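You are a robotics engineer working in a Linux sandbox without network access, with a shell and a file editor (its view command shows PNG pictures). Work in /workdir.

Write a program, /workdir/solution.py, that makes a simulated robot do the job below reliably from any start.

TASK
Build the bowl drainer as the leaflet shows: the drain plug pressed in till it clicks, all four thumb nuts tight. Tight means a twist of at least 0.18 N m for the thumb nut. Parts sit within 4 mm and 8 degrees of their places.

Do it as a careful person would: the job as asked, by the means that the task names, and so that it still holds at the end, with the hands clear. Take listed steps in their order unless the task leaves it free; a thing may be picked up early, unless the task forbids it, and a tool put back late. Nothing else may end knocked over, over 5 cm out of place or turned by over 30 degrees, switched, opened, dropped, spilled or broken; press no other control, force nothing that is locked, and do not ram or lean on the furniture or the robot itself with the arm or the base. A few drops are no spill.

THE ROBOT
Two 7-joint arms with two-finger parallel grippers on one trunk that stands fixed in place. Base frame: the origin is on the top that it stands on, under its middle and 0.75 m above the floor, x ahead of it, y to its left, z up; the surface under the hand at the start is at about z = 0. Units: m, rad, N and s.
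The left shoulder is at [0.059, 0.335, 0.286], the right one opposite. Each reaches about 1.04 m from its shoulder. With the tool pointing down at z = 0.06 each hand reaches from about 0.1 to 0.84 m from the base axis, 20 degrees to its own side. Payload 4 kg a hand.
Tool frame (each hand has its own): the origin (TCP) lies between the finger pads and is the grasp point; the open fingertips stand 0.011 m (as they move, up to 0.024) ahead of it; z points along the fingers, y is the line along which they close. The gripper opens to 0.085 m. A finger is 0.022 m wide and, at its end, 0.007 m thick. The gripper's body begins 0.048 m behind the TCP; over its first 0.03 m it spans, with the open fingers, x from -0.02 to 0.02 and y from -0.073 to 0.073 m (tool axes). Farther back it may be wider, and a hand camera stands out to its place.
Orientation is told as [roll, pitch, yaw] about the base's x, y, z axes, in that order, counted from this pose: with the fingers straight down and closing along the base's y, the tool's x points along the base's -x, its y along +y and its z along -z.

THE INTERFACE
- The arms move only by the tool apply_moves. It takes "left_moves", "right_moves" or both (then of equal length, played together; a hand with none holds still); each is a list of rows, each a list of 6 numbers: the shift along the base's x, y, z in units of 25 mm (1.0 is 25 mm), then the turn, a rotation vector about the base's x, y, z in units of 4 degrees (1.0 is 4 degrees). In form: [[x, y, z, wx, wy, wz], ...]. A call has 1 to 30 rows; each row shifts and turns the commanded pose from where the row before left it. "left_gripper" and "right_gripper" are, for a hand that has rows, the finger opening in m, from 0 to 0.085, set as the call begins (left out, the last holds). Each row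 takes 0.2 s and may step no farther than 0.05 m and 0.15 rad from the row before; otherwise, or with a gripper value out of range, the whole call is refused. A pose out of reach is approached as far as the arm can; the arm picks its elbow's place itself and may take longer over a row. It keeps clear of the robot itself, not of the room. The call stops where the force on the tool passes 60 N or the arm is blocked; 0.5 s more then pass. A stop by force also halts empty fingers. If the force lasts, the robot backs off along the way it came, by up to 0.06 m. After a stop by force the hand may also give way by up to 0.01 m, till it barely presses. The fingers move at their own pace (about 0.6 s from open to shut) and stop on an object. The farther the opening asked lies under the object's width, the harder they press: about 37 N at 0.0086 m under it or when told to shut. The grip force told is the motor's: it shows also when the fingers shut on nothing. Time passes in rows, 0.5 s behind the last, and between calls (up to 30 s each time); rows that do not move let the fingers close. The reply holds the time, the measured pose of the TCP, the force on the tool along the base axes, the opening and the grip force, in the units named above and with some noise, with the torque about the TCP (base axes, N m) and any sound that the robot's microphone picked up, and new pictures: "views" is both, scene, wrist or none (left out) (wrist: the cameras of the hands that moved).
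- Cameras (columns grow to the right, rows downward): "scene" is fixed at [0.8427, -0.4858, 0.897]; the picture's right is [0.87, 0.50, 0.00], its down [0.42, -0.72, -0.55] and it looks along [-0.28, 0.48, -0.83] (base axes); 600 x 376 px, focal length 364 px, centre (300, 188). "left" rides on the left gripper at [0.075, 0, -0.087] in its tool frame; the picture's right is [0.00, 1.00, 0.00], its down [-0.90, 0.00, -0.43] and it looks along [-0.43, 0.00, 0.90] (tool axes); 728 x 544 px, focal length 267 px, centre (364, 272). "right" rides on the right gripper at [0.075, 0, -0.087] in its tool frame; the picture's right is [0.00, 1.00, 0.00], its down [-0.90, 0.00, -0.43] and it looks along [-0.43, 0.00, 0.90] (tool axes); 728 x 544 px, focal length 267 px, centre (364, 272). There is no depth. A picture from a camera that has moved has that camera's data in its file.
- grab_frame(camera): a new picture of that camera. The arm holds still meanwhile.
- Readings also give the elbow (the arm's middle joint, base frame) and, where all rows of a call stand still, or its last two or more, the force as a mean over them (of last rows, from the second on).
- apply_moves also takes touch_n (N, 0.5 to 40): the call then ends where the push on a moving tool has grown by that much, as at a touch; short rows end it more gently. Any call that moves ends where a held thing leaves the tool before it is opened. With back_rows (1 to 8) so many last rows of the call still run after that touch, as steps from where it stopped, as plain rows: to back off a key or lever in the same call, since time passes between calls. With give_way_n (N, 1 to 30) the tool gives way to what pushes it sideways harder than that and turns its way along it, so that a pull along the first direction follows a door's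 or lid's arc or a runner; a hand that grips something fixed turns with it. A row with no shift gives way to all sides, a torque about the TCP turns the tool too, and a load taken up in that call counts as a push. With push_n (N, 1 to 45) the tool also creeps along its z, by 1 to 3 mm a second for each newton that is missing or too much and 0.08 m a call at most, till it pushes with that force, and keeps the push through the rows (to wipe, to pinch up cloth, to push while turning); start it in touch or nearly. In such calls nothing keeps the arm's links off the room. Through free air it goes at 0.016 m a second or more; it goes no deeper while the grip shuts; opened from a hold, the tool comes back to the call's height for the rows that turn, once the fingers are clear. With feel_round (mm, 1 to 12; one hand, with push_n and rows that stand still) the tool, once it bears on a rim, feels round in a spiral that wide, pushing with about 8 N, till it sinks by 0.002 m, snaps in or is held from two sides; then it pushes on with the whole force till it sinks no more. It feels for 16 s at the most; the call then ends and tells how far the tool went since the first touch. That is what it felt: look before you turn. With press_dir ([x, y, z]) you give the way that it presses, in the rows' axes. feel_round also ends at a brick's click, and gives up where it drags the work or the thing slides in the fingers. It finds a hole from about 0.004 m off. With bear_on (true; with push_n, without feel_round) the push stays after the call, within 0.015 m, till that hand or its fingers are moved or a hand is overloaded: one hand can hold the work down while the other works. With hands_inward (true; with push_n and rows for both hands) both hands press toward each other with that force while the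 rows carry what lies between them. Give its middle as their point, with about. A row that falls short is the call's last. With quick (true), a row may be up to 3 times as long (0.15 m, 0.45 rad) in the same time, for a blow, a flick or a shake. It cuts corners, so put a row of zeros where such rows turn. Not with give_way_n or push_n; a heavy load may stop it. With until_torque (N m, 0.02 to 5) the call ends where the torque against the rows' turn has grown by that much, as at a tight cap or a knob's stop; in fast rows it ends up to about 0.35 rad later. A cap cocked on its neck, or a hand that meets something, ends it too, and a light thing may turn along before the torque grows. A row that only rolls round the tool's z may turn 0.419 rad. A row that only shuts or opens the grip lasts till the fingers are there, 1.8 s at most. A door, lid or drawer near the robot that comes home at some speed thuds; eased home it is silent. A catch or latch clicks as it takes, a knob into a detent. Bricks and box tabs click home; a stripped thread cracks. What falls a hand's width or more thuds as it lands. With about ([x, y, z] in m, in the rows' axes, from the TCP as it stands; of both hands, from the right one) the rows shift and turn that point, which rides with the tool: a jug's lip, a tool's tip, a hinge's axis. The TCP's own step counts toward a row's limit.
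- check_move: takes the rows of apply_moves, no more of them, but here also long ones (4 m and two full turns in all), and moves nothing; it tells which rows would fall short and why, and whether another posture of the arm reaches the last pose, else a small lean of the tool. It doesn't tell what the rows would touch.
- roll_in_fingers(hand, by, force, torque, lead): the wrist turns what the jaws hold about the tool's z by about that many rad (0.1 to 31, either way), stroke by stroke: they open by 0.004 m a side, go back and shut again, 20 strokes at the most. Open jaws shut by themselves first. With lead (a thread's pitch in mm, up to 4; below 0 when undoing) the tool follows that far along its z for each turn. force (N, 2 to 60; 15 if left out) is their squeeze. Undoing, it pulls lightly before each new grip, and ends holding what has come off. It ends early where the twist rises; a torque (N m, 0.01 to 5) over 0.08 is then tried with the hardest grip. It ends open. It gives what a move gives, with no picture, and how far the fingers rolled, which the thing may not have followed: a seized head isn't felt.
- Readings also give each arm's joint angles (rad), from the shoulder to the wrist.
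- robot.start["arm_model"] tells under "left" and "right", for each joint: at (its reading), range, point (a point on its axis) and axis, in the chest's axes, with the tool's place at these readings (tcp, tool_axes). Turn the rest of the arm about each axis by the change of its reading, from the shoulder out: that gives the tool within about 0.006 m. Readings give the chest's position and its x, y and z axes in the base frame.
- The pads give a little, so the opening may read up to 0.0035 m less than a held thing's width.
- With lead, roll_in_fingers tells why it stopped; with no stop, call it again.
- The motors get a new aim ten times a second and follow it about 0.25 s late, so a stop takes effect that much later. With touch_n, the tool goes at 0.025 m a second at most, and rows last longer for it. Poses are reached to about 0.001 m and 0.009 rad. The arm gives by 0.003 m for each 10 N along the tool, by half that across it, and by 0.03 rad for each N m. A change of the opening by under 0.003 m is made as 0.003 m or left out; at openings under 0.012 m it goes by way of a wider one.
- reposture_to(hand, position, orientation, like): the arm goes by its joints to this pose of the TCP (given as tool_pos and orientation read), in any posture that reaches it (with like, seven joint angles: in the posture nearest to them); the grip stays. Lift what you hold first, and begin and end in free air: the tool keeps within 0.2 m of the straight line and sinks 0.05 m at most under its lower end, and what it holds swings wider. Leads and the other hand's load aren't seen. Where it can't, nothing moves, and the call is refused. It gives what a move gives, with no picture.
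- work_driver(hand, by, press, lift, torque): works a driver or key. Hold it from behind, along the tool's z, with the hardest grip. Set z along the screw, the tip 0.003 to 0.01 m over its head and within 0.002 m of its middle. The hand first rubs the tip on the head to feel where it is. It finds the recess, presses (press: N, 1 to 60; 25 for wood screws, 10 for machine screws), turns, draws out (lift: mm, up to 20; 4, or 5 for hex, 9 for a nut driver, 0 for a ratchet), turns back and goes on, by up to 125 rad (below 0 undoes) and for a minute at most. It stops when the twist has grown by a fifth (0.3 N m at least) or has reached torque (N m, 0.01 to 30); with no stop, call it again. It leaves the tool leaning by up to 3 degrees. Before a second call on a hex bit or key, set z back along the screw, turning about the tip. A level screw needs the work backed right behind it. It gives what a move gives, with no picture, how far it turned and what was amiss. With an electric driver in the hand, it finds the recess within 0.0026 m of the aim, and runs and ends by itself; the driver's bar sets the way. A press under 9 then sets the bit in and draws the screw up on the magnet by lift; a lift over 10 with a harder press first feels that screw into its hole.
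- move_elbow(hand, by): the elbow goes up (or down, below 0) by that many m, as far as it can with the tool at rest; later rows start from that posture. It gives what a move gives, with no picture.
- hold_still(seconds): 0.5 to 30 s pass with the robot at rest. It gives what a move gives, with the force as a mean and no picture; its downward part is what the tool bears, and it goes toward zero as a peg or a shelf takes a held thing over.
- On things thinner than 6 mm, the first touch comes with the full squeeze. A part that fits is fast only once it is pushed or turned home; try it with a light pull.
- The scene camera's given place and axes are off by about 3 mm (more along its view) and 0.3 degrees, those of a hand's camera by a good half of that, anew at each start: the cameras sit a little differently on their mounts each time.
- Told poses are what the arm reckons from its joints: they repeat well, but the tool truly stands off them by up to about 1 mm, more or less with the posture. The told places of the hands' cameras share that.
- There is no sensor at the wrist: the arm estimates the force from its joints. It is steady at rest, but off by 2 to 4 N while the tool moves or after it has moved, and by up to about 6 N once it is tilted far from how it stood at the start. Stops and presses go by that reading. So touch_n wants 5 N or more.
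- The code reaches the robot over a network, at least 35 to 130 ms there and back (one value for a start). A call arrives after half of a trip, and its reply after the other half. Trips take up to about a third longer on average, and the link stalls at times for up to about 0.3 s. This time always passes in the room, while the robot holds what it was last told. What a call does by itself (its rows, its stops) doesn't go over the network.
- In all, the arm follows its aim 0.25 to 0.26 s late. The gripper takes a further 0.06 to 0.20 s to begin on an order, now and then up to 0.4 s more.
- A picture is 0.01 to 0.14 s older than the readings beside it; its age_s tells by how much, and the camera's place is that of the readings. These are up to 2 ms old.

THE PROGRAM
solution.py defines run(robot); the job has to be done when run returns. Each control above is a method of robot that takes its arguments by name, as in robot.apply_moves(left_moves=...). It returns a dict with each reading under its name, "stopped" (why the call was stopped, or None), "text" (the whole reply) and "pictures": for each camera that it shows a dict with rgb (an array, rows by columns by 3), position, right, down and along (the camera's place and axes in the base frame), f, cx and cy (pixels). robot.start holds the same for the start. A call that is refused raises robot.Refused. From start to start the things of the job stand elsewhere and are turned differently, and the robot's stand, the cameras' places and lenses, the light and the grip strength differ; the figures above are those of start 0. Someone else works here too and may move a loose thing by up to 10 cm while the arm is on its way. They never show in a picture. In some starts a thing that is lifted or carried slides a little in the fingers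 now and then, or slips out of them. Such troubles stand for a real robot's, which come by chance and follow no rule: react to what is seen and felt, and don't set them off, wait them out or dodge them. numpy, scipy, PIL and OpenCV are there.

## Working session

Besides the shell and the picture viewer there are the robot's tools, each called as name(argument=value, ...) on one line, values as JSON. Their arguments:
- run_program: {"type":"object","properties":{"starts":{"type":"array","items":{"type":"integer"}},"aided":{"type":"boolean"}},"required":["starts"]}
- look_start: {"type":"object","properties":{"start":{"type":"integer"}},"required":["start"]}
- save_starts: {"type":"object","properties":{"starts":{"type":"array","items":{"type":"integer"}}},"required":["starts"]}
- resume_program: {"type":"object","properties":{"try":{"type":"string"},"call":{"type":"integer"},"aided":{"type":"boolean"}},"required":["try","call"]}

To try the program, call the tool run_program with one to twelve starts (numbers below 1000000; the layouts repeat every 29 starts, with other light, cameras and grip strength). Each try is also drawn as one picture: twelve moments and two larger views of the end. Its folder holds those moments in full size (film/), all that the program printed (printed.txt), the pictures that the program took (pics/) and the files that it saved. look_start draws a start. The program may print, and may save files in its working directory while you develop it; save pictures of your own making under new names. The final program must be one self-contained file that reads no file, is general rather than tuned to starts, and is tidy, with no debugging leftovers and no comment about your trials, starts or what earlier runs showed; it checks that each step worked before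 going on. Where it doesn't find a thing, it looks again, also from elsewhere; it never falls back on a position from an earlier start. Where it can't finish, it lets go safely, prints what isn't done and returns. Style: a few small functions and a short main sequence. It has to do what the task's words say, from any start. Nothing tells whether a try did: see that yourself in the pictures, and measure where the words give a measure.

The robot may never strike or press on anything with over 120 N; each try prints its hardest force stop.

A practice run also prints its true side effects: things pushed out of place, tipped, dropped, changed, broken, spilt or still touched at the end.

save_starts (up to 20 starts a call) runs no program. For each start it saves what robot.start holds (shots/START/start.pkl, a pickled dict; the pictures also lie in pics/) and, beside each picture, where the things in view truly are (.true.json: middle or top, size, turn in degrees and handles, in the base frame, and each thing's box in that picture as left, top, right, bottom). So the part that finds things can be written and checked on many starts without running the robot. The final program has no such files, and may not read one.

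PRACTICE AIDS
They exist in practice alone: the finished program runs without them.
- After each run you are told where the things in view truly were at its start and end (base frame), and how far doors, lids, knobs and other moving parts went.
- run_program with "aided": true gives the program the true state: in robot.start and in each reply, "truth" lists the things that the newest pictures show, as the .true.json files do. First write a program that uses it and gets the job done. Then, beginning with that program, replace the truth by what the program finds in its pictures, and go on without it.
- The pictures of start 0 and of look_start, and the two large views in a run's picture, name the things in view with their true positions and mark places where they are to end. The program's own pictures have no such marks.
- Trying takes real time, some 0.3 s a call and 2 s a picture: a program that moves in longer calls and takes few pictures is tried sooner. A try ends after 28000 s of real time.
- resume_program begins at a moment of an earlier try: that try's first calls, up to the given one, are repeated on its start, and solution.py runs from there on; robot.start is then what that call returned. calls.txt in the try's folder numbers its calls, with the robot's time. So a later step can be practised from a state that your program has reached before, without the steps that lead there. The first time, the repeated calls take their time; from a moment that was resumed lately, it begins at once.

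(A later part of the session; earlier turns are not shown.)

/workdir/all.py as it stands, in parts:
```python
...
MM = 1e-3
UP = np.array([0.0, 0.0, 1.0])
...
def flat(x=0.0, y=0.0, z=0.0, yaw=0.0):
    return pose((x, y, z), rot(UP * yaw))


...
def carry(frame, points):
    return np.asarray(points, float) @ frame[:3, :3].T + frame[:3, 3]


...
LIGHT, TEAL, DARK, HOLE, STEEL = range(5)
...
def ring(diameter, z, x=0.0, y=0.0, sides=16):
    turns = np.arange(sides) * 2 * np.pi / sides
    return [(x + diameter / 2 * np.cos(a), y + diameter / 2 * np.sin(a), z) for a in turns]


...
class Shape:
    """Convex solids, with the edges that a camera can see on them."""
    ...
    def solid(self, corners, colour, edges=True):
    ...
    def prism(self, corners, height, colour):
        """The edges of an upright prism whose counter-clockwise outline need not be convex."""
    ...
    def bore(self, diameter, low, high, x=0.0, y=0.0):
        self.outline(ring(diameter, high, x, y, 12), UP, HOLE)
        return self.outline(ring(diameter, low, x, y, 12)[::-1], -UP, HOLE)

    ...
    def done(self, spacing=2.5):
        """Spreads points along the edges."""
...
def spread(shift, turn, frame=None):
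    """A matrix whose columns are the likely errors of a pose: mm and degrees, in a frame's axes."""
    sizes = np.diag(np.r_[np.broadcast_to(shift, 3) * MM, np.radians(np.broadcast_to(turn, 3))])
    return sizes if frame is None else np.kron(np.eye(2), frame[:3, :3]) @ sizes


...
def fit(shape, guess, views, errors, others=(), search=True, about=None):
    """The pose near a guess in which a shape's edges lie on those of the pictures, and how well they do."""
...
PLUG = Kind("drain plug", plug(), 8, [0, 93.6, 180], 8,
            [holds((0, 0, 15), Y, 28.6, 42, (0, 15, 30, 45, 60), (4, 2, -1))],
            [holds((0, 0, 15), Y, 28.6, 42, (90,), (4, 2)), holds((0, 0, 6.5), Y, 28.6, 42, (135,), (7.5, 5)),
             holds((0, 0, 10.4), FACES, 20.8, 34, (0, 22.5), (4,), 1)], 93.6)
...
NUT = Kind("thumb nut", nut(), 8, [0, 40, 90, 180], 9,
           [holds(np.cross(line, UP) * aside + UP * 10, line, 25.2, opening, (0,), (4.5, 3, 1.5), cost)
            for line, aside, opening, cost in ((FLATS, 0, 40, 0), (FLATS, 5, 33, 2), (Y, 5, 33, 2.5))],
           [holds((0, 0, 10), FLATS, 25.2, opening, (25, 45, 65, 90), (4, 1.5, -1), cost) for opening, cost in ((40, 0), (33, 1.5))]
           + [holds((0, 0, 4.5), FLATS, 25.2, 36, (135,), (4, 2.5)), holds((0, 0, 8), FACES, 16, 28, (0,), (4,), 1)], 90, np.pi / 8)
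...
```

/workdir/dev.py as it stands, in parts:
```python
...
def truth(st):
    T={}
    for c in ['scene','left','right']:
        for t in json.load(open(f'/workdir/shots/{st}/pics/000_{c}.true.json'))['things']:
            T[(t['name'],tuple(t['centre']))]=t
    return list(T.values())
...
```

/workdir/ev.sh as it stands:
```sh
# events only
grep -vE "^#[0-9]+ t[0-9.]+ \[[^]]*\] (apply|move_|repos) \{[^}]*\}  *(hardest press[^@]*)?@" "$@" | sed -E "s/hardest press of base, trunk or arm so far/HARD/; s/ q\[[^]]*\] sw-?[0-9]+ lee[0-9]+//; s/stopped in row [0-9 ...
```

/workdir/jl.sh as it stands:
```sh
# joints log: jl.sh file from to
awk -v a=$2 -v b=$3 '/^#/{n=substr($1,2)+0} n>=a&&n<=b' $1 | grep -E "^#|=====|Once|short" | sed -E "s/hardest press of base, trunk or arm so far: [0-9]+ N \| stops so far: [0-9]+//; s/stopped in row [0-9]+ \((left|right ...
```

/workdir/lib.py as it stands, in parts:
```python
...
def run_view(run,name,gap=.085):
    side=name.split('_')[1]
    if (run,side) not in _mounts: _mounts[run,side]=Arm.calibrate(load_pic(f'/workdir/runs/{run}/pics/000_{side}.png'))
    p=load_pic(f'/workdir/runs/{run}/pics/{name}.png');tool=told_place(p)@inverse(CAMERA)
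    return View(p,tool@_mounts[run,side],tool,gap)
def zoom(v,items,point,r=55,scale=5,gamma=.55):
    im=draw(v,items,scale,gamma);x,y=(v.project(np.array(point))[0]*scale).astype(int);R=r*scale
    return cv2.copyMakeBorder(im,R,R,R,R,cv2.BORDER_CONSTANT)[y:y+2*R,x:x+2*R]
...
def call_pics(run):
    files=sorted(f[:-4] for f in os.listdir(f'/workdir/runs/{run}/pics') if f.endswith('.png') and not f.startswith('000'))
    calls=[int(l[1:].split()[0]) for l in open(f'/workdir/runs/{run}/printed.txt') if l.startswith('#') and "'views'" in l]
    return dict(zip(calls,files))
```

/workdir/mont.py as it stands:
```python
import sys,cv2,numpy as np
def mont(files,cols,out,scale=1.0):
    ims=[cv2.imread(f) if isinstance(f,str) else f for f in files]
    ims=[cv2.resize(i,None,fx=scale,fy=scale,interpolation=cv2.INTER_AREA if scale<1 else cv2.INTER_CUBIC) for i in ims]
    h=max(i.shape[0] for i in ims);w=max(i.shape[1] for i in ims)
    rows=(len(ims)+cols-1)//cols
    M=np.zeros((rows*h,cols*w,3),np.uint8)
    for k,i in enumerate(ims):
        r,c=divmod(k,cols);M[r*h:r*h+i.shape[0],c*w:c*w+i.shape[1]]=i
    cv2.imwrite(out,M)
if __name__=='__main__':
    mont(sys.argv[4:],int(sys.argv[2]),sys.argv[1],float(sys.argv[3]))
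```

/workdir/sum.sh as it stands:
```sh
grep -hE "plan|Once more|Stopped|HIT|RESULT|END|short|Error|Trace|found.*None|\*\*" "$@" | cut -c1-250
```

```bash
cd /workdir && cat > t27.py <<'EOF'
from lib import *
R='009_start0';P=np.array([.583,-.001,.0165])
ims=[]
for n,g,p in(('198_right',.0385,P),('200_right',.085,P),('202_right',.085,P),('208_right',.0244,None),('212_right',.039,np.array([.5085,.126,.03]))):
    v=run_view(R,n,g)
    if p is None: p=carry(v.tool,(0,0,.025))
    ims.append(zoom(v,[],p,45,4))
    up=flat(p[0],p[1],.006);dn=flat(p[0],p[1])@PLUG.rests[2]
    res=[fit(PLUG.shape,T,[v],spread((4,4,.4),(.3,.3,10))) for T in(up,dn)]
    print(n,[(round(q,2),(carry(T,PLUG.shape.middle)/MM).round(1)) for T,q in res])
    if len(ims)<=3*3: ims+= [zoom(v,[(PLUG.shape,T)],p,45,4) for T,q in res]
mont(ims,3,'v/a.png')
EOF
python3 t27.py
```

```text
198_right [(np.float64(0.22), array([576. ,   3.2,  16.2])), (np.float64(0.58), array([ 5.841e+02, -2.000e-01,  1.640e+01]))]
200_right [(np.float64(0.75), array([ 5.83e+02, -2.00e-01,  1.64e+01])), (np.float64(0.5), array([ 5.836e+02, -3.000e-01,  1.650e+01]))]
202_right [(np.float64(0.39), array([586.4,   1.9,  16.4])), (np.float64(0.5), array([ 5.838e+02, -3.000e-01,  1.650e+01]))]
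208_right [(np.float64(0.23), array([506. , 121.1,  16.4])), (np.float64(0.24), array([509.7, 126.4,  16.2]))]
212_right [(np.float64(0.06), array([505.9, 120.7,  16.6])), (np.float64(0.34), array([501.2, 115.2,  16.4]))]
```

View /workdir/v/a.png

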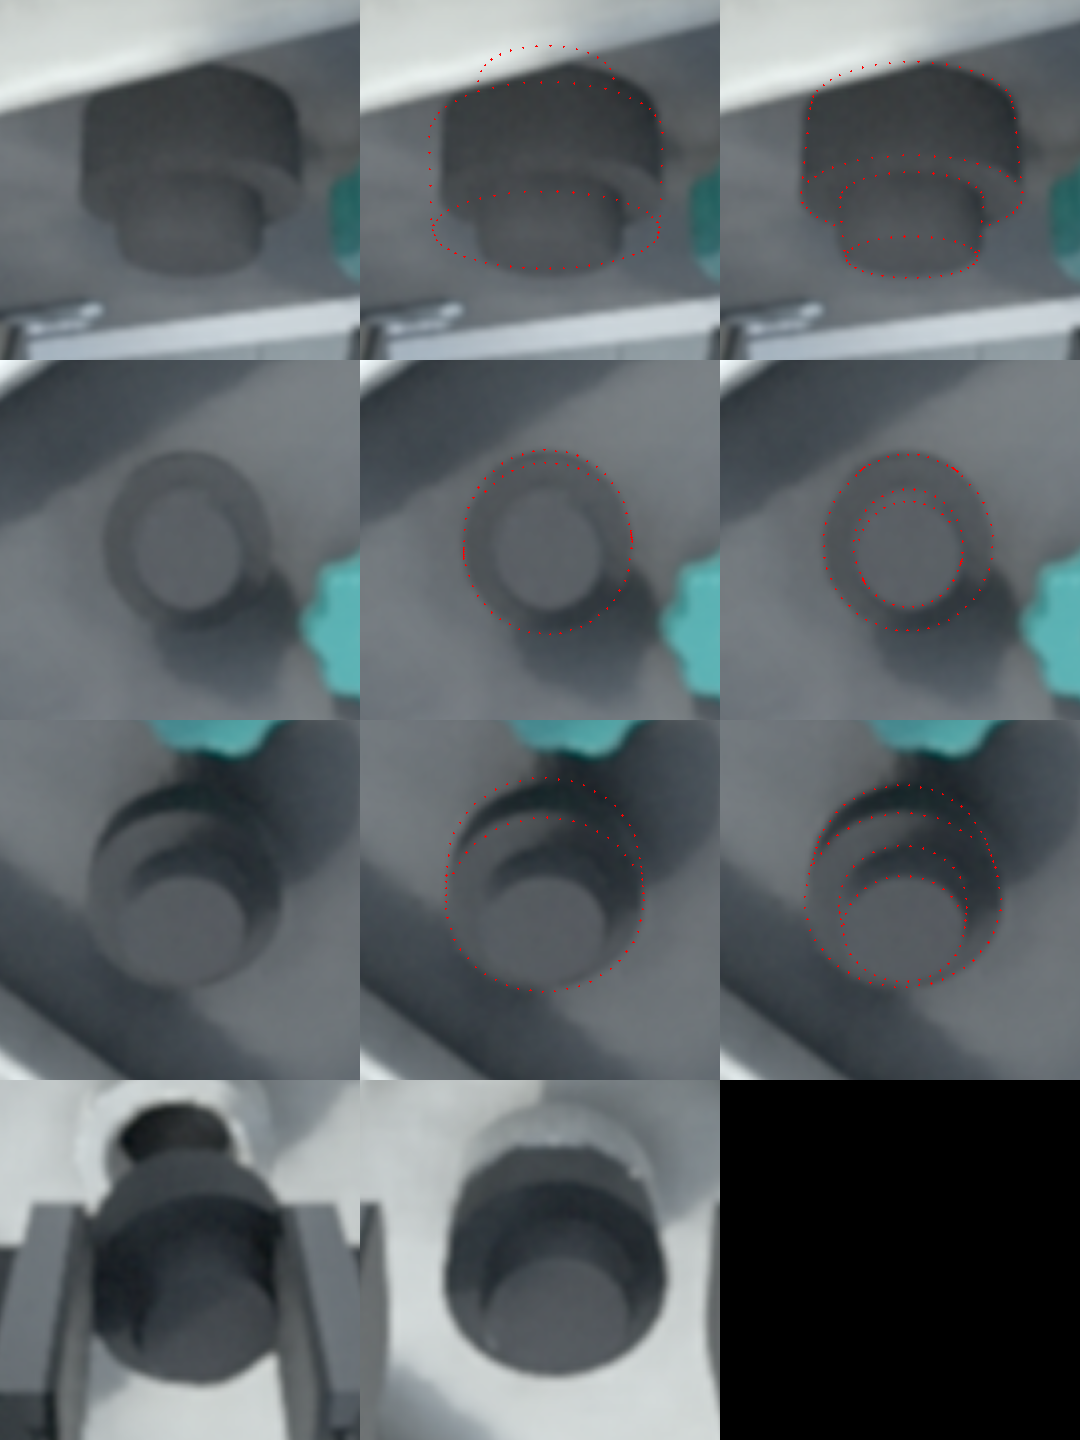

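```bash
cd /workdir && sh ev.sh runs/009_start4/printed.txt | awk '/upset thumb nut/{c++} c>=1' | head -50 | cut -c1-190; grep -h -E "lowered" runs/00[6789]_*/printed.txt | grep -oE "gap [0-9.]+" | sort -k2 -n | uniq -c | awk '{printf "%s:%s ", $3, $1}'; grep -h -A4 "plan drain plug" runs/008*/printed.txt | head -0; grep -h -B3 -A2 "push_n': 35" runs/008*/printed.txt | grep -E "lowered|felt|pressed|snap" | cut -c1-140
```

```text
===== upset thumb nut 0.0 3.7747786902978744 real 780 call 132
   relocate thumb nut q0.62 d[ 0.2 -0.5  0.6] r[-0.2 -0.2 -1.8] err [-0.6 -0.6 -0.1] tilt 0/0
   load q0.62 d[-0.1  0.1 -0.1] r[ 0.   0.3 -0. ] err [-0.2 -0.9  0.3] tilt 90/90
#146 t372.6 {left: 8, touch_n: 6} TOUCH HARD: 43 N | st: 2 @ p[379, 136, 31]
   find thumb nut [(0.47, [354, 133, 18], 90), (0.48, [355, 131, 18], 90), (0.47, [354, 133, 18], 90), (0.47, [355, 131, 18], 90)]
   find thumb nut [(0.49, [354, 133, 18], 90), (0.49, [354, 133, 18], 90), (0.49, [354, 133, 18], 90), (0.49, [354, 133, 18], 90)]
   find thumb nut [(0.46, [354, 132, 18], 90), (0.46, [354, 132, 18], 90), (0.46, [354, 132, 18], 90)]
   find thumb nut [(0.51, [354, 132, 19], 90), (0.51, [354, 132, 19], 90), (0.52, [354, 132, 19], 90), (0.52, [354, 132, 19], 90)]
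   find thumb nut [(0.56, [354, 132, 19], 90), (0.56, [354, 132, 19], 90), (0.58, [354, 131, 19], 90), (0.57, [354, 132, 19], 90)]
===== recover thumb nut real 949 call 158
   plan thumb nut 5.95 left relay
   hold 25.0 [-8.8 -3.6 30.4] 0.0252 from 90.0 to 0.0
   relocate thumb nut q0.51 d[ 0.3 -1.6 -1.3] r[42.  16.3  7. ] err [-1.1 -2.1 -1.1] tilt 90/90
   find thumb nut [(0.51, [354, 131, 18], 90), (0.51, [354, 131, 18], 90), (0.52, [354, 131, 18], 90), (0.51, [354, 131, 18], 90)]
#162 t424.2 {left: 6, touch_n: 9} TOUCH HARD: 43 N | st: 2 @ p[374, 139, 34]
Once more, as the fingers missed the thumb nut.
===== recover thumb nut real 980 call 163
   plan thumb nut 6.82 left relay
   hold 45.0 [-16.4  -6.8  27.7] 0.0252 from 90.0 to 0.0
   relocate thumb nut q0.44 d[-0.1  0.8 -0. ] r[-0.1 -0.1 -9.7] err [-0.8 -2.6 -1.1] tilt 90/90
   find thumb nut [(0.44, [354, 131, 18], 90), (0.44, [354, 130, 18], 90), (0.44, [354, 130, 18], 90)]
Once more, as the thumb nut is not where it was.
===== recover thumb nut real 1001 call 165
   find thumb nut [(0.47, [355, 131, 18], 90), (0.47, [354, 131, 18], 90), (0.47, [355, 131, 18], 90), (0.47, [354, 130, 18], 90)]
   find thumb nut [(0.49, [354, 133, 18], 90), (0.49, [354, 133, 18], 90), (0.5, [354, 133, 18], 90), (0.48, [354, 133, 18], 90)]
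   find thumb nut [(0.52, [354, 132, 18], 90), (0.51, [354, 132, 18], 90), (0.51, [354, 132, 18], 90), (0.51, [354, 132, 18], 90)]
   find thumb nut [(0.58, [354, 132, 18], 90), (0.58, [354, 132, 18], 90), (0.58, [354, 132, 18], 90)]
   plan thumb nut 6.93 left relay
   hold 45.0 [-16.4  -6.8  27.7] 0.0252 from 90.0 to 0.0
   relocate thumb nut q0.44 d[ 0.3 -1.6 -0.4] r[-0.  -0.3 -0.8] err [-0.6 -2.6 -1.1] tilt 90/90
   find thumb nut [(0.44, [355, 130, 18], 90), (0.43, [354, 130, 18], 90), (0.44, [355, 130, 18], 90)]
Once more, as the thumb nut is not where it was.
===== recover thumb nut real 1073 call 175
   find thumb nut [(0.51, [354, 130, 18], 90), (0.5, [354, 130, 18], 90), (0.5, [354, 130, 18], 90), (0.51, [355, 130, 18], 90)]
   find thumb nut [(0.49, [354, 133, 18], 90), (0.48, [354, 133, 18], 90), (0.49, [354, 133, 18], 90), (0.48, [354, 133, 18], 90)]
   find thumb nut [(0.51, [354, 132, 18], 90), (0.51, [354, 132, 18], 90), (0.51, [354, 132, 18], 90)]
   find thumb nut [(0.58, [354, 132, 18], 90), (0.58, [354, 132, 18], 90), (0.59, [354, 132, 18], 90)]
   plan thumb nut 6.94 left relay
   hold 45.0 [-16.4  -6.8  27.7] 0.0252 from 90.0 to 0.0
   relocate thumb nut q0.41 d[-0.  -1.5 -0.6] r[ 0.  -0.4 -3.3] err [-0.5 -3.  -1.1] tilt 90/90
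   find thumb nut [(0.41, [354, 130, 18], 90), (0.33, [352, 129, 18], 90), (0.33, [352, 129, 18], 90)]
Once more, as the thumb nut is not where it was.
===== recover thumb nut real 1137 call 185
   find thumb nut [(0.53, [355, 130, 18], 90), (0.53, [355, 130, 18], 90), (0.54, [355, 130, 18], 90), (0.53, [355, 130, 18], 90)]
   find thumb nut [(0.47, [354, 133, 18], 90), (0.5, [354, 133, 18], 90), (0.5, [354, 133, 18], 90), (0.5, [354, 133, 18], 90)]
   find thumb nut [(0.51, [354, 132, 18], 90), (0.51, [354, 132, 18], 90), (0.52, [354, 131, 19], 90)]
   find thumb nut [(0.6, [354, 132, 18], 90), (0.6, [354, 132, 18], 90), (0.6, [354, 132, 18], 90)]
   plan thumb nut 6.94 left relay
   hold 45.0 [-16.4  -6.8  27.7] 0.0252 from 90.0 to 0.0
   relocate thumb nut q0.44 d[ 0.4 -1.6 -0.3] r[-0.1 -0.1 -0.8] err [-0.5 -2.5 -1.1] tilt 90/90
0.0:2 2.7:2 2.8:1 2.9:2 12.7:12 12.8:7 13.9:6 14.0:9 14.1:3 14.4:4 14.5:4 24.4:1 24.7:2 24.8:2 24.9:3 25.5:4 25.6:2 25.7:1 27.5:1 27.9:1 28.0:1 28.1:1 28.4:1 46.3:2 46.4:1 46.5:1 51.9:2 52.0:1 52.1:2    lowered d[-0.3  0.1  0.6] r[-0.   0.1  0.2] F [-1.8 -1.5  6.2] M [ -70.    0. -190.] gap 28.1 j7 -0.01
#73 t187.7 [0.0+6.2s] apply {'right_moves': 5, 'push_n': 35}  heard: snap @ p[487, -48, 50] q[0.43, 0.79, -0.25, 1.6, 0.26, 0.78, -0.01] sw1
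   pressed d[ 1.7  1.8 -0.7] r[ 0.2 -0.5  0.2] F [-9.  -5.4 34.5] M [-270.  -60. -210.] gap 28.1 j7 -0.01
   lowered d[ 0.7 -0.2  1.9] r[ 0.2 -0.1 -0.1] F [-0.3 -0.6  0.3] M [ 80.   0. -40.] gap 28.0 j7 0.10
#79 t221.2 [0.0+8.1s] apply {'left_moves': 5, 'push_n': 35}  heard: snap @ p[508, 122, 49] q[0.25, 0.77, -0.3, 1.68, 0.31, 0.73, 0.09] sw-13
   pressed d[ 1.4 -1.  -2.5] r[ 0.  -0.6 -0.1] F [-5.5  1.9 29.9] M [120. 330. -50.] gap 28.4 j7 0.09
```

```bash
cd /workdir && cat > t28.py <<'EOF'
from lib import *
R='009_start4';P=np.array([.3548,.1325,.019])
ims=[];V=[]
for n,g in(('179_left',.036),('182_left',.085),('191_left',.085),('193_left',.085),('198_left',.085),('210_left',.085)):
    v=run_view(R,n,g);V.append(v)
best=max((fit(NUT.shape,flat(*P[:2],0,yaw)@NUT.rests[2],V,spread((3,3,1),(8,8,12))) for yaw in np.arange(12)*np.pi/6),key=quality_of)
T=best[0];print(best[1],carry(T,NUT.shape.middle)/MM,T[:3,:3].round(2))
for v in V:
    T1,q=fit(NUT.shape,T,[v],spread(1,1));print(round(q,2),end=' ')
    ims+=[zoom(v,[],P,33,5,.7),zoom(v,[(NUT.shape,T1)],P,33,5,.7)]
mont(ims,4,'v/a.png')
EOF
python3 t28.py
```

```text
0.5741223550333677 [353.4733194  131.92212682  18.79019483] [[-0.06 -0.28  0.96]
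 [ 0.16  0.94  0.29]
 [-0.99  0.17 -0.01]]
0.71 0.66 0.0 0.62 0.59 0.56 Traceback (most recent call last):
  File "/workdir/t28.py", line 11, in <module>
    mont(ims,4,'v/a.png')
    ~~~~^^^^^^^^^^^^^^^^^
  File "/workdir/mont.py", line 4, in mont
    ims=[cv2.resize(i,None,fx=scale,fy=scale,interpolation=cv2.INTER_AREA if scale<1 else cv2.INTER_CUBIC) for i in ims]
         ~~~~~~~~~~^^^^^^^^^^^^^^^^^^^^^^^^^^^^^^^^^^^^^^^^^^^^^^^^^^^^^^^^^^^^^^^^^^^^^^^^^^^^^^^^^^^^^^^
cv2.error: OpenCV(4.12.0) /io/opencv/modules/imgproc/src/resize.cpp:4208: error: (-215:Assertion failed) !ssize.empty() in function 'resize'
```

View /workdir/v/a.png

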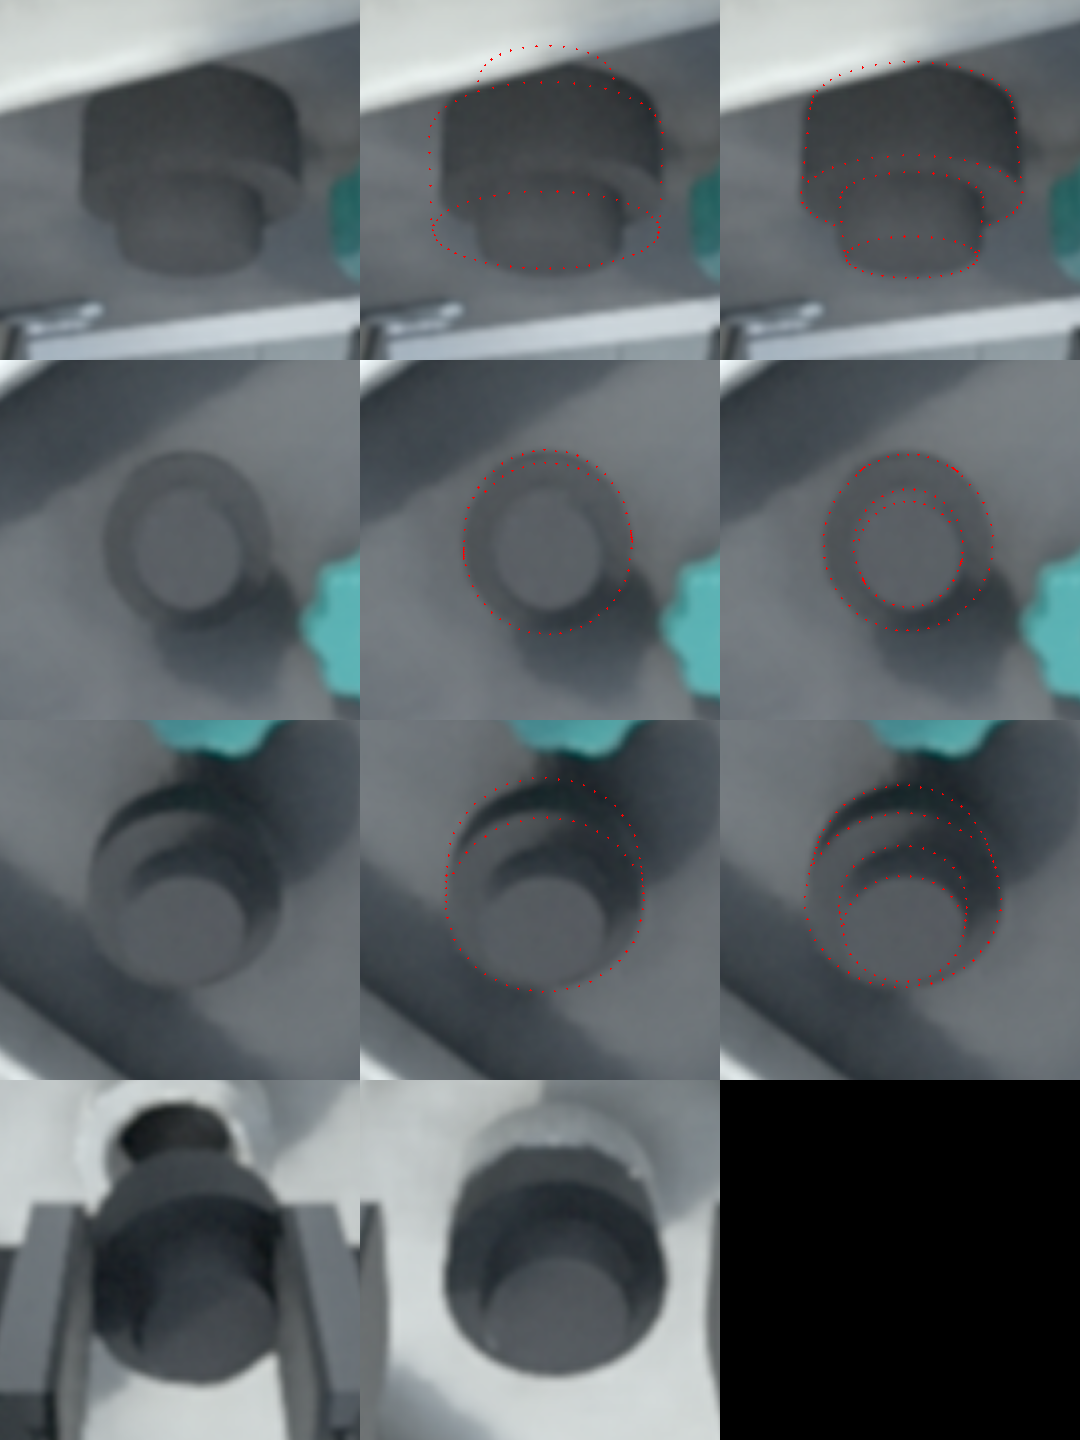

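```bash
cd /workdir && sed -i "s/('191_left',.085)/('188_left',.085)/" t28.py && sed -i 's/    ims+=\[zoom/    if q>0: ims+=[zoom/' t28.py && python3 t28.py
```

```text
0.59417698196723 [353.43503947 132.0670327   18.88688783] [[-0.06 -0.28  0.96]
 [ 0.16  0.95  0.28]
 [-0.99  0.17 -0.01]]
0.71 0.66 0.64 0.63 0.58 0.56 
```

View /workdir/v/a.png

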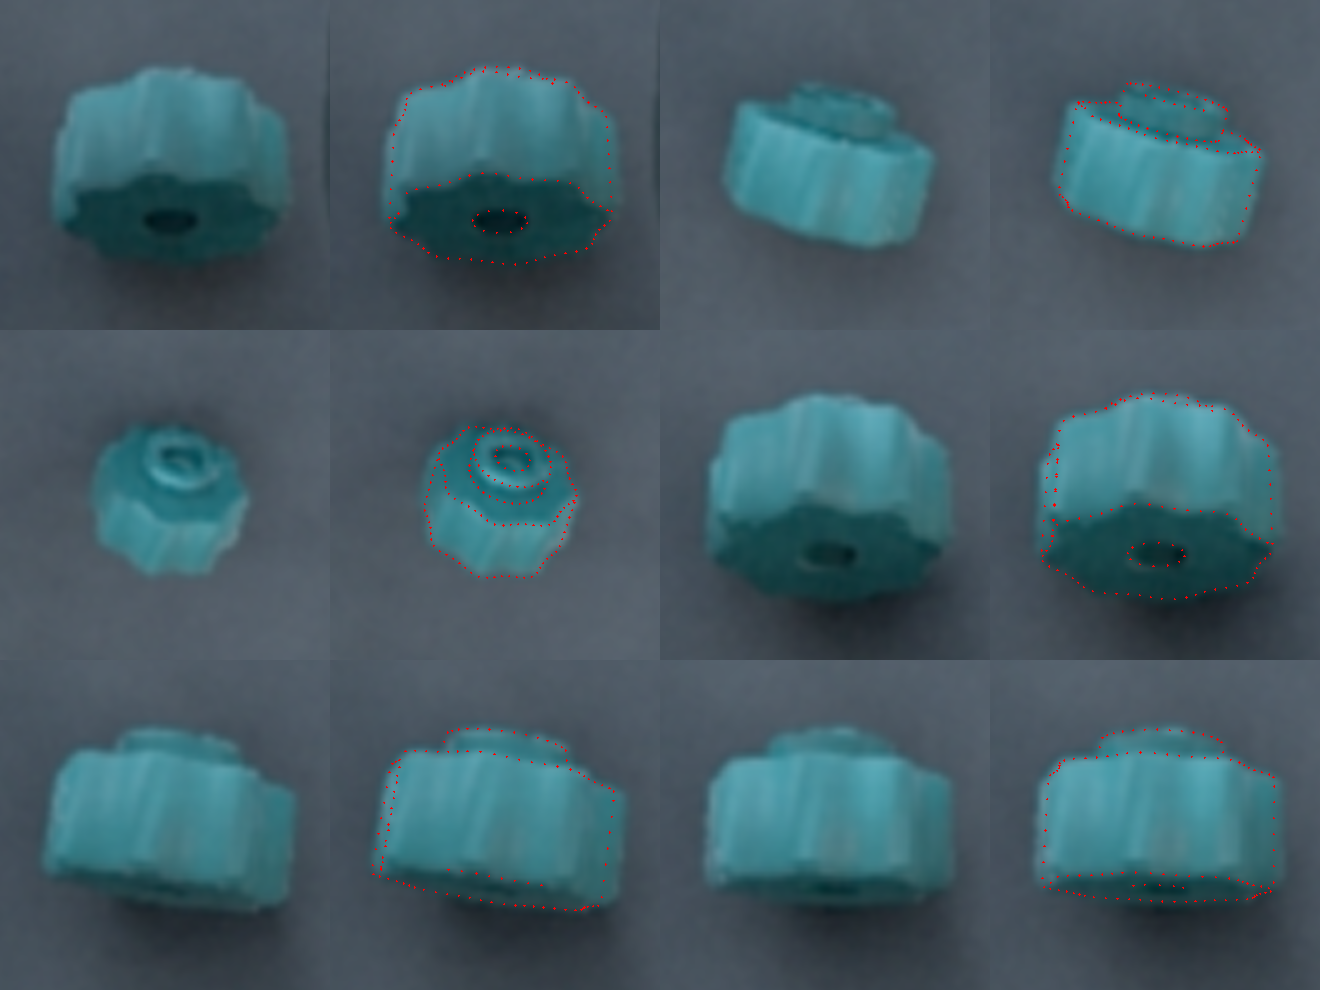

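```bash
cd /workdir && python3 -c "
from lib import *
for st in (0,6,10):
    print([(t['size'],t['tilt'],t['centre']) for t in truth(st) if t['name']=='thumb nut'])
"; grep -n -E "relocate thumb" runs/008_start*/printed.txt runs/009_start*/printed.txt | cut -c1-150 | head -20; cat > t29.py <<'EOF'
from lib import *
ims=[]
for R in('008_start14','008_start7','009_start4'):
    d=call_pics(R);last=None
    for l in open(f'runs/{R}/printed.txt'):
        if l.startswith('#'): last=int(l[1:].split()[0])
        if 'relocate thumb' in l and 'tilt 0/0' in l and last in d:
            v=run_view(R,d[last]);p=v.tool[:3,3]*[1,1,0]+UP*.018
            ims.append(zoom(v,[],p,36,6,.8));print(R,d[last])
mont(ims[:6],3,'v/a.png')
EOF
python3 t29.py
```

```text
[([0.026, 0.026, 0.016], 0, [0.663, 0.099, 0.014]), ([0.026, 0.026, 0.016], 0, [0.581, 0.35, 0.014])]
[([0.026, 0.026, 0.016], 90, [0.491, 0.455, 0.013]), ([0.026, 0.026, 0.016], 0, [0.653, 0.438, 0.014])]
[([0.026, 0.026, 0.016], 90, [0.696, 0.287, 0.012]), ([0.026, 0.026, 0.016], 0, [0.678, 0.434, 0.014])]
runs/008_start14/printed.txt:388:   relocate thumb nut q0.77 d[-0.5 -0.2  0.3] r[ 0.  -0.1  0.3] err [ 0.2  0.4 -0.1] tilt 0/0
runs/008_start14/printed.txt:401:   relocate thumb nut q0.74 d[-0.1 -0.1 -0.6] r[ 0.  -0.1 -0.7] err [ 0.7 -0.4 -0. ] tilt 0/0
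runs/008_start14/printed.txt:439:   relocate thumb nut q0.54 d[-1.6  1.8 -0.1] r[-0.  0.  1.] err [ 0.2  2.5 -0.1] tilt 0/180
runs/008_start14/printed.txt:446:   relocate thumb nut q0.75 d[-0.7 -0.  -0.1] r[-0.  -0.1  0.8] err [ 56.3 -77.1   6. ] tilt 0/180
runs/008_start14/printed.txt:480:   relocate thumb nut q0.01 d[ 5.1  5.5 -0.9] r[ 0.1 -0.1 -9.4] err [63.8 -5.1  6. ] tilt 0/180
runs/008_start14/printed.txt:487:   relocate thumb nut q0.54 d[-3.9  1.4 -0. ] r[-0.  -0.2  0. ] err [ 0.3  3.1 -0.1] tilt 0/180
runs/008_start14/printed.txt:500:   relocate thumb nut q0.69 d[-1.   0.7 -0. ] r[-1.4 -0.2 -2.7] err [ 207.1  200.1 -154.2] tilt 35/0
runs/008_start14/printed.txt:520:   relocate thumb nut q0.71 d[0.4 0.7 0.2] r[ 0.5 -0.3 -0.6] err [ 206.8  105.6 -151. ] tilt 0/0
runs/008_start7/printed.txt:401:   relocate thumb nut q0.74 d[ 1.1  0.8 -0.4] r[ 0.  -0.1 -0.3] err [84.7 25.2 -0.1] tilt 0/0
runs/008_start7/printed.txt:435:   relocate thumb nut q0.81 d[0.6 0.1 0.5] r[-0.  -0.1  0.7] err [ 0.3 -0.2 -0. ] tilt 0/0
runs/008_start7/printed.txt:470:   relocate thumb nut q0.77 d[0.7 0.  0.4] r[  0.1  -0.1 -90.2] err [-190.6  -66.4    3. ] tilt 0/38
runs/008_start7/printed.txt:483:   relocate thumb nut q0.68 d[ 1.9  2.6 -1.5] r[ 2.9  9.1 10.5] err [ 0.3  0.1 -0.4] tilt 37/38
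runs/008_start7/printed.txt:489:   relocate thumb nut q0.71 d[-0.1 -0.6 -0.2] r[-0.   0.5  0.8] err [ 0.2 -0.5 -0.7] tilt 37/38
runs/008_start7/printed.txt:496:   relocate thumb nut q0.77 d[ 0.3  0.4 -0. ] r[ 0.  -0.   1.8] err [  51.   104.7 -151. ] tilt 0/0
runs/008_start7/printed.txt:505:   relocate thumb nut q0.69 d[ 0.4 -0.7  0.6] r[-3.7 -3.1 -2.6] err [ 0.5 -0.7 -0.4] tilt 41/38
runs/008_start7/printed.txt:521:   relocate thumb nut q0.75 d[ 0.2 -0.5  0.2] r[-0.2 -0.2  4.4] err [ 0.  -0.7 -0.1] tilt 0/0
runs/009_start0/printed.txt:94:   relocate thumb nut q0.74 d[-0.4 -0.8  0.4] r[ 0.2  0.1 -2.8] err [-109.8   32.8   -0.1] tilt 0/0
runs/009_start0/printed.txt:117:   relocate thumb nut q0.52 d[-0.8 -0.4 -0.1] r[19.4 40.7  2.3] err [-46.1 -76.7   3.9] tilt 90/0
runs/009_start0/printed.txt:135:   relocate thumb nut q0.85 d[ 0.3  0.9 -0.1] r[ -0.1  -0.1 -12.4] err [-12.7  79.   -0.1] tilt 0/0
runs/009_start0/printed.txt:150:   relocate thumb nut q0.67 d[-0.1 -0.6  0. ] r[ 0.5 -0.2 -4.6] err [-13.   77.2  -0.1] tilt 0/0
008_start14 241_right
008_start14 250_right
008_start14 328_right
008_start7 262_left
008_start7 286_left
008_start7 324_left
008_start7 341_left
009_start4 169_left
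009_start4 259_right
```

View /workdir/v/a.png

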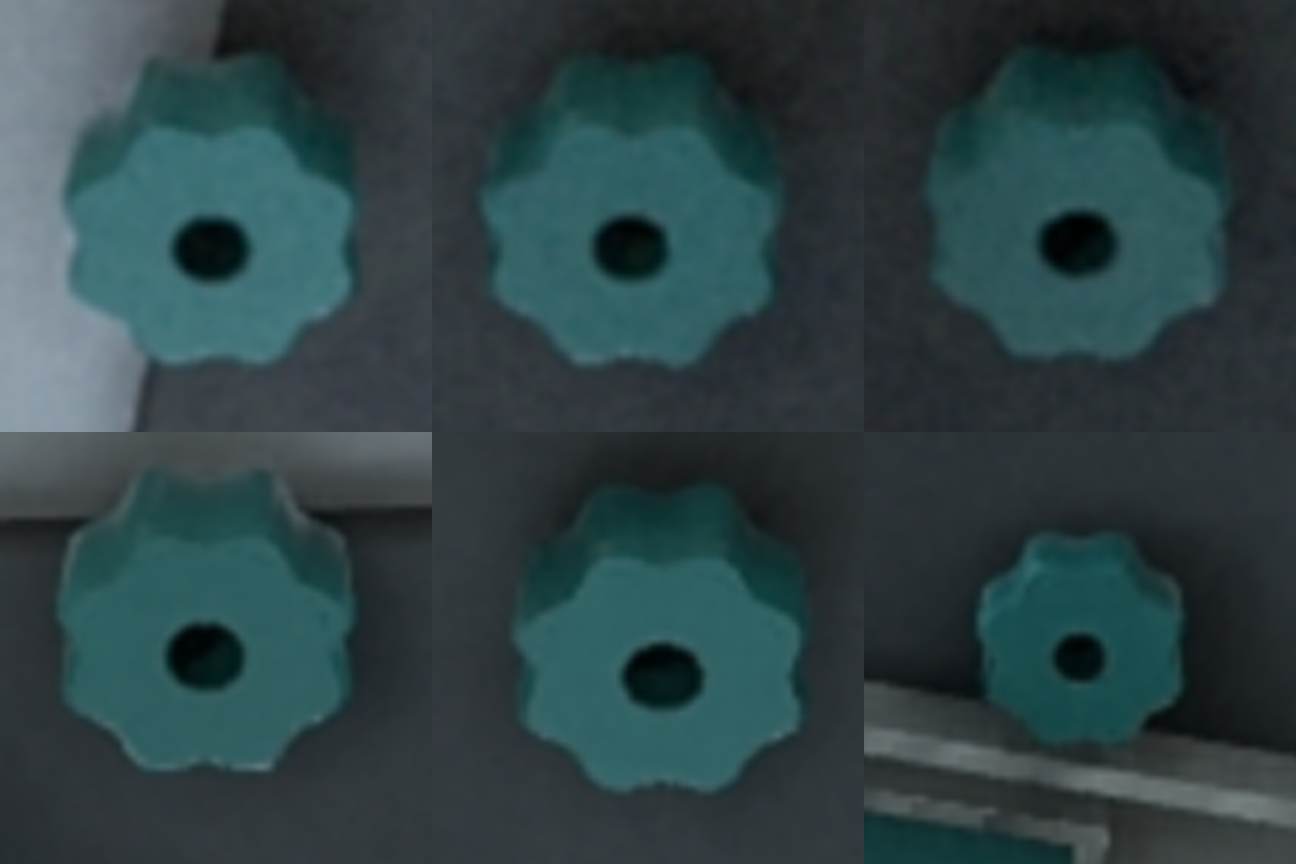

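```bash
cd /workdir && cat > t30.py <<'EOF'
from lib import *
def mk(a=12.6,b=.85,c=11.42,d=14,e=3.8,h=6.4,core=22.8):
    star=[p for k in range(8) for p in carry(flat(yaw=k*np.pi/4),[(a,-b,e),(a,b,e),(c*np.cos(np.pi/8),c*np.sin(np.pi/8),e)])]
    s=Shape().solid(ring(2*c-.05,e)+ring(2*c-.05,16),TEAL,False).prism(star,16-e,TEAL)
    s.solid(ring(d,0)+ring(d,e),TEAL).bore(h,0,16).done(2);s.worth[s.colour==HOLE]*=3
    return s
D=[]
for R,n in(('008_start14','241_right'),('008_start14','250_right'),('008_start14','328_right'),('008_start7','262_left'),('008_start7','286_left'),('009_start4','169_left'),('009_start4','259_right')):
    v=run_view(R,n);T=max((fit(NUT.shape,flat(*v.tool[:2,3],.006,y),[v],spread((4,4,.3),(.3,.3,12))) for y in(0,.4)),key=quality_of)[0];D.append((v,T))
R='009_start4';P=np.array([.3548,.1325,.019])
for n,g in(('179_left',.036),('182_left',.085),('188_left',.085),('193_left',.085),('198_left',.085),('210_left',.085)):
    v=run_view(R,n,g);T0=flat(*P[:2],0,.28)@NUT.rests[2]
    T=max((fit(mk(a=13),T0@flat(yaw=y),[v],spread((2,2,.5),(8,1,8),flat(yaw=.28))) for y in(0,.2,.4,.6)),key=quality_of)[0];D.append((v,T))
    print(np.degrees(np.arctan2(T[2,1],-T[2,0]))%45,end=' ')
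def score(p,show=False):
    s=mk(**p);q=[fit(s,T,[v],spread((1,1,.3),(1,1,1) if T[2,2]>.9 else 3),search=False)[1] for v,T in D]
    if show: print(p,np.round(q,2))
    return np.mean(q)
p=dict(a=12.6,b=.85,c=11.42,d=14,e=3.8,h=6.4);best=score(p,1)
for it in range(3):
    for k in p:
        for st in(.4,-.4,.2,-.2):
            while 1:
                p2=dict(p);p2[k]=round(p[k]+st,2)
                if p2[k]<.3: break
                s=score(p2)
                if s>best+1e-4: p,best=p2,s
                else: break
score(p,1)
EOF
python3 t30.py; sh sum.sh v/n20.txt v/n6.txt v/n14.txt v/n2.txt | grep -v "plan" 
```

```text
6.287903070189309 6.245631205261276 9.605134738566768 5.838590058783538 6.1607759021577735 5.852302896519561 {'a': 12.6, 'b': 0.85, 'c': 11.42, 'd': 14, 'e': 3.8, 'h': 6.4} [0.83 0.79 0.76 0.79 0.83 0.7  0.83 0.69 0.66 0.65 0.69 0.59 0.54]
{'a': 12.8, 'b': 0.85, 'c': 11.62, 'd': 14.6, 'e': 3.8, 'h': 6.4} [0.82 0.8  0.82 0.79 0.83 0.71 0.83 0.71 0.65 0.65 0.71 0.68 0.64]
END real 124 in calls 44 calls 282 pics 80
RESULT 20 sim 1044 real 124 unseated [] hits Counter()grep: v/n14.txt: No such file or directory
grep: v/n2.txt: No such file or directory
```

```bash
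cd /workdir && grep -E "found thumb" runs/009_start0/printed.txt; sh ev.sh runs/009_start0/printed.txt | awk '/upset thumb nut/{c++} c>=1' | head -52 | cut -c1-180; python3 -c "
import json;d=json.load(open('runs/009_start0/pics/235_left.true.json')) if __import__('os').path.exists('runs/009_start0/pics/235_left.true.json') else None;print(d and [(t['name'],t['centre']) for t in d if 'nut' in t['name']])"
```

```text
   found thumb nut [471.6 383.7  13.5] err [-109.4   33.7   -0.5] tilt 0/0
   found thumb nut [662.5  99.3  14.6] err [-0.5  0.3  0.6] tilt 0/0
   found thumb nut [604.1 213.7  13.7] err [-58.9 114.7  -0.3] tilt 0/0
   found thumb nut [580.7 349.9  13.8] err [-0.3 -0.1 -0.2] tilt 0/0
===== upset thumb nut 0.0 3.3437450941721147 real 335 call 45
#46 t154.0 move_ {hand: right, by: 0.1511}  right hand out of reach, approached as far as the arm can: row 1 @ p[624, 105, 100]
   relocate thumb nut q0.74 d[-0.4 -0.8  0.4] r[ 0.2  0.1 -2.8] err [-109.8   32.8   -0.1] tilt 0/0
   load q0.54 d[ 0.4  0.1 -0.2] r[ 0.2  0.  -0.2] err [-39.9 -79.   22.5] tilt 90/0
   find thumb nut [(0.49, [617, 23, 18], 90), (0.49, [617, 23, 18], 90), (0.49, [617, 23, 18], 90), (0.49, [617, 23, 18], 90)]
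   find thumb nut [(0.63, [618, 23, 18], 90), (0.64, [618, 23, 18], 90), (0.64, [618, 22, 18], 90), (0.64, [618, 22, 18], 90)]
===== recover thumb nut real 438 call 63
   plan thumb nut 5.91 left relay
   hold 45.0 [-16.4  -6.8  27.7] 0.0252 from 90.0 to 0.0
   relocate thumb nut q0.52 d[-0.8 -0.4 -0.1] r[19.4 40.7  2.3] err [-46.1 -76.7   3.9] tilt 90/0
   find thumb nut [(0.53, [617, 22, 18], 90), (0.54, [617, 22, 18], 90), (0.53, [617, 22, 18], 90), (0.53, [617, 22, 18], 90)]
   load q0.65 d[ 0.4 -0.5  0.7] r[ 0.3 -0.4  0. ] err [-60.8   0.7  22. ] tilt 0/0
===== recover thumb nut real 496 call 73
   plan thumb nut 0.02 left 
   hold 0.0 [ 0.   0.  29.6] 0.0252 from 0.0 to 0.0
   relocate thumb nut q0.85 d[ 0.3  0.9 -0.1] r[ -0.1  -0.1 -12.4] err [-12.7  79.   -0.1] tilt 0/0
   load q0.90 d[-0.  0. -0.] r[ 0.1 -0.1  0. ] err [-12.1  78.3  18. ] tilt 0/0
DEV DONE thumb nut
===== upset thumb nut 0.0 3.064723223962755 real 537 call 84
   relocate thumb nut q0.67 d[-0.1 -0.6  0. ] r[ 0.5 -0.2 -4.6] err [-13.   77.2  -0.1] tilt 0/0
#90 t258.0 {left: 27} stopped in row 7 (left hand): the held thing left the tool  @ p[609, 102, 60]
Once more, as the thumb nut slipped out of the fingers.
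   find thumb nut [(0.8, [609, 92, 14], 0), (0.76, [615, 21, 14], 0)]
===== upset thumb nut 0.0 3.6985819326779126 real 578 call 93
#96 t276.8 move_ {hand: left, by: 0.1166}  left hand out of reach, approached as far as the arm can: row 1 @ p[593, 91, 100]
   relocate thumb nut q0.64 d[ 0.3 -0.4 -0.2] r[ 0.   0.2 84.4] err [-6.3 69.2 -0.3] tilt 0/0
#102 t290.9 {left: 30}  left hand out of reach, approached as far as the arm can: row 25 (row 25: joint 5, 7 at its end (1 is at the shoulder); short by 0.002 m and 0.14 rad) @ p[6
#103 t291.6 {left: 8}  left hand out of reach, approached as far as the arm can: row 1 (row 1: joint 5, 7 at its end (1 is at the shoulder); short by 0.002 m and 0.14 rad) @ p[630,
   short d[-22.  21.   5.] r[19.7 46.8 96.2] F [ 0.  -0.2  0.3] M [ 150.   70. -100.] gap 25.5 j7 3.07
REFUSED reposture_to {hand: left, position: [0.608625889154947, 0.04398797966008362, 0.36], orientation: [-3.3306690738754696e-16, 0.7834671197031553, 1.0999999999999996], like: [-
#105 t295.6 {left: 28, views: wrist}  left hand out of reach, approached as far as the arm can: row 3 (row 3: joint 5, 7 at its end (1 is at the shoulder); short by 0.002 m and 0.1
   short d[-19.9  17.8 306.9] r[20.6 40.  84.2] F [ 0.3 -1.5 -0.8] M [ 180.   80. -120.] gap 25.5 j7 3.06
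Once more, as the left arm does not get there.
#106 t296.5 move_ {hand: left, by: 0.0244}  left hand out of reach, approached as far as the arm can: row 1 @ p[632, 55, 361]
#107 t297.6 {left: 30}  left hand out of reach, approached as far as the arm can: row 2 (row 2: joint 5, 7 at its end (1 is at the shoulder); short by 0.036 m and 0.035 rad) @ p[63
   short d[ 39.4 -38.4 295. ] r[  74.4  -56.2 -153.2] F [-0.5 -1.7 -1. ] M [ 290. -140.  -40.] gap 25.5 j7 3.07
REFUSED reposture_to {hand: left, position: [0.5918210748101365, 0.09301553407009898, 0.36], orientation: [-0.0012066973054227007, -0.7840044351169834, -0.09769517214573895], like:
#109 t299.3 move_ {hand: left, by: 0.0236}  left hand out of reach, approached as far as the arm can: row 1 @ p[631, 54, 360]
   load q0.48 d[ 0.  -0.2 -0. ] r[ 0.1 -0.1 -0.1] err [-7.1 68.9 22.2] tilt 0/0
===== upset thumb nut 0.0 2.416541212146499 real 699 call 114
#115 t317.3 {left: 7, left_gripper: 0.085} stopped in row 7 (left hand): the arm was blocked (upper arm on something outside) the left upper arm leant on something, up to 53 N | HA
Once more, as the left arm was stopped: stopped in row 7 (left hand): the arm was blocked (upper arm on something outside); the commanded pose is now the measured one.
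DEV STUCK thumb nut the same step went wrong too often
===== upset drain plug -0.06 4.171098623699555 real 704 call 115
#116 t320.2 move_ {hand: left, by: 0.2021}  left hand out of reach, approached as far as the arm can: row 1 | the left upper arm leant on something, up to 46 N | HARD: 54 N | st: 1
   relocate drain plug q0.73 d[ 0.5 -0.5  0.8] r[-0.1  0.   6.3] err [ 0.6 -0.5 -0.6] tilt 0/0
#122 t336.8 {left: 24}  left hand out of reach, approached as far as the arm can: row 20 (row 20: joint 7 at its end (1 is at the shoulder); short by 0.018 m and 0.14 rad) | HARD: 
   short d[-28.3  85.1  14.7] r[-15.9 -21.7 -29.6] F [ 1.4 -0.3  0.4] M [ 190.  170. -210.] gap 27.5 j7 -3.06
#123 t337.5 {left: 10}  left hand out of reach, approached as far as the arm can: row 1 (row 1: joint 7 at its end (1 is at the shoulder); short by 0.022 m and 0.0 rad) | HARD: 54 
REFUSED reposture_to {hand: left, position: [0.6031604168702634, 0.04464272655831518, 0.36], orientation: [0.0, -0.5776244539253428, -2.0415926535897926], like: [-0.222229064468572
#124 t338.4 move_ {hand: left, by: 0.0928}  left hand out of reach, approached as far as the arm can: row 1 | HARD: 54 N | st: 1 @ p[622, 118, 77]
#125 t339.2 {left: 8, views: wrist}  left hand out of reach, approached as far as the arm can: row 1 (row 1: joint 7 at its end (1 is at the shoulder); short by 0.015 m and 0.122 r
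None
```

```bash
cd /workdir && sh jl.sh runs/009_start0/printed.txt 47 101 | grep -E "g: 0.0[0-4]|=====|Once" | cut -c1-70; sh sum.sh v/n6.txt v/n14.txt v/n2.txt | grep -v "plan"
```

```text
#51 {left: 1, g: 0.04}   @ p[480, 399, 69] q[-0.52, 1.02, -0.1, 1.32, 
#53 {left: 1, g: 0.0162}   @ p[479, 398, 33] q[-0.52, 1.08, -0.1, 1.32
#58 {left: 1, g: 0.0365}   @ p[631, 37, 34] q[0.06, 1.31, -0.25, 0.78,
===== recover thumb nut real 438 call 63
#66 {left: 1, g: 0.04}   @ p[625, 40, 48] q[0.06, 1.23, -0.22, 0.9, -0
#68 {left: 1, g: 0.0162}   @ p[625, 40, 36] q[0.05, 1.25, -0.22, 0.9, 
#72 {left: 1, g: 0.0362}   @ p[604, 119, 33] q[0.15, 1.02, 0.28, 1.5, 
===== recover thumb nut real 496 call 73
#77 {left: 2, g: 0.04}   @ p[603, 101, 53] q[0.54, 0.92, 0.28, 1.28, -
#79 {left: 1, g: 0.0162}   @ p[603, 101, 35] q[0.53, 0.94, 0.27, 1.29,
#83 {left: 1, g: 0.0365}   @ p[603, 100, 33] q[0.56, 0.96, 0.32, 1.28,
===== upset thumb nut 0.0 3.064723223962755 real 537 call 84
#87 {left: 1, g: 0.04}   @ p[604, 117, 64] q[0.08, 0.99, 0.17, 1.42, -
#89 {left: 1, g: 0.0162}   @ p[604, 117, 34] q[0.08, 1.05, 0.16, 1.41,
Once more, as the thumb nut slipped out of the fingers.
===== upset thumb nut 0.0 3.6985819326779126 real 578 call 93
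#98 {left: 1, g: 0.04}   @ p[592, 92, 56] q[0.87, 0.82, 0.39, 2.09, -0
#100 {left: 1, g: 0.0162}   @ p[592, 93, 33] q[0.94, 0.91, 0.48, 2.09,grep: v/n14.txt: No such file or directory
grep: v/n2.txt: No such file or directory
```

```bash
cd /workdir; ps aux | grep mock.py | head -3; tail -3 v/n6.txt | cut -c1-200; ls -la v/n*.txt | tail -4
```

```text
agent     7442  0.0  0.0   3660  2416 ?        S    21:43   0:00 xargs -P 1 -I{} sh -c python3 mock.py {} > v/n{}.txt 2>&1
agent     7604  0.0  0.1   5260  4124 ?        S    21:46   0:00 sh -c python3 mock.py 6 > v/n6.txt 2>&1
   plan rack leg 1.43 right 
#119 t177.2 [1.5+0.0s] apply {'left_moves': 16}   
#120 t178.2 [0.0+0.0s] apply
-rw-r--r-- 1 agent agent 36139 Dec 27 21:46 v/n20.txt
-rw-r--r-- 1 agent agent 16437 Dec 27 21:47 v/n6.txt
```

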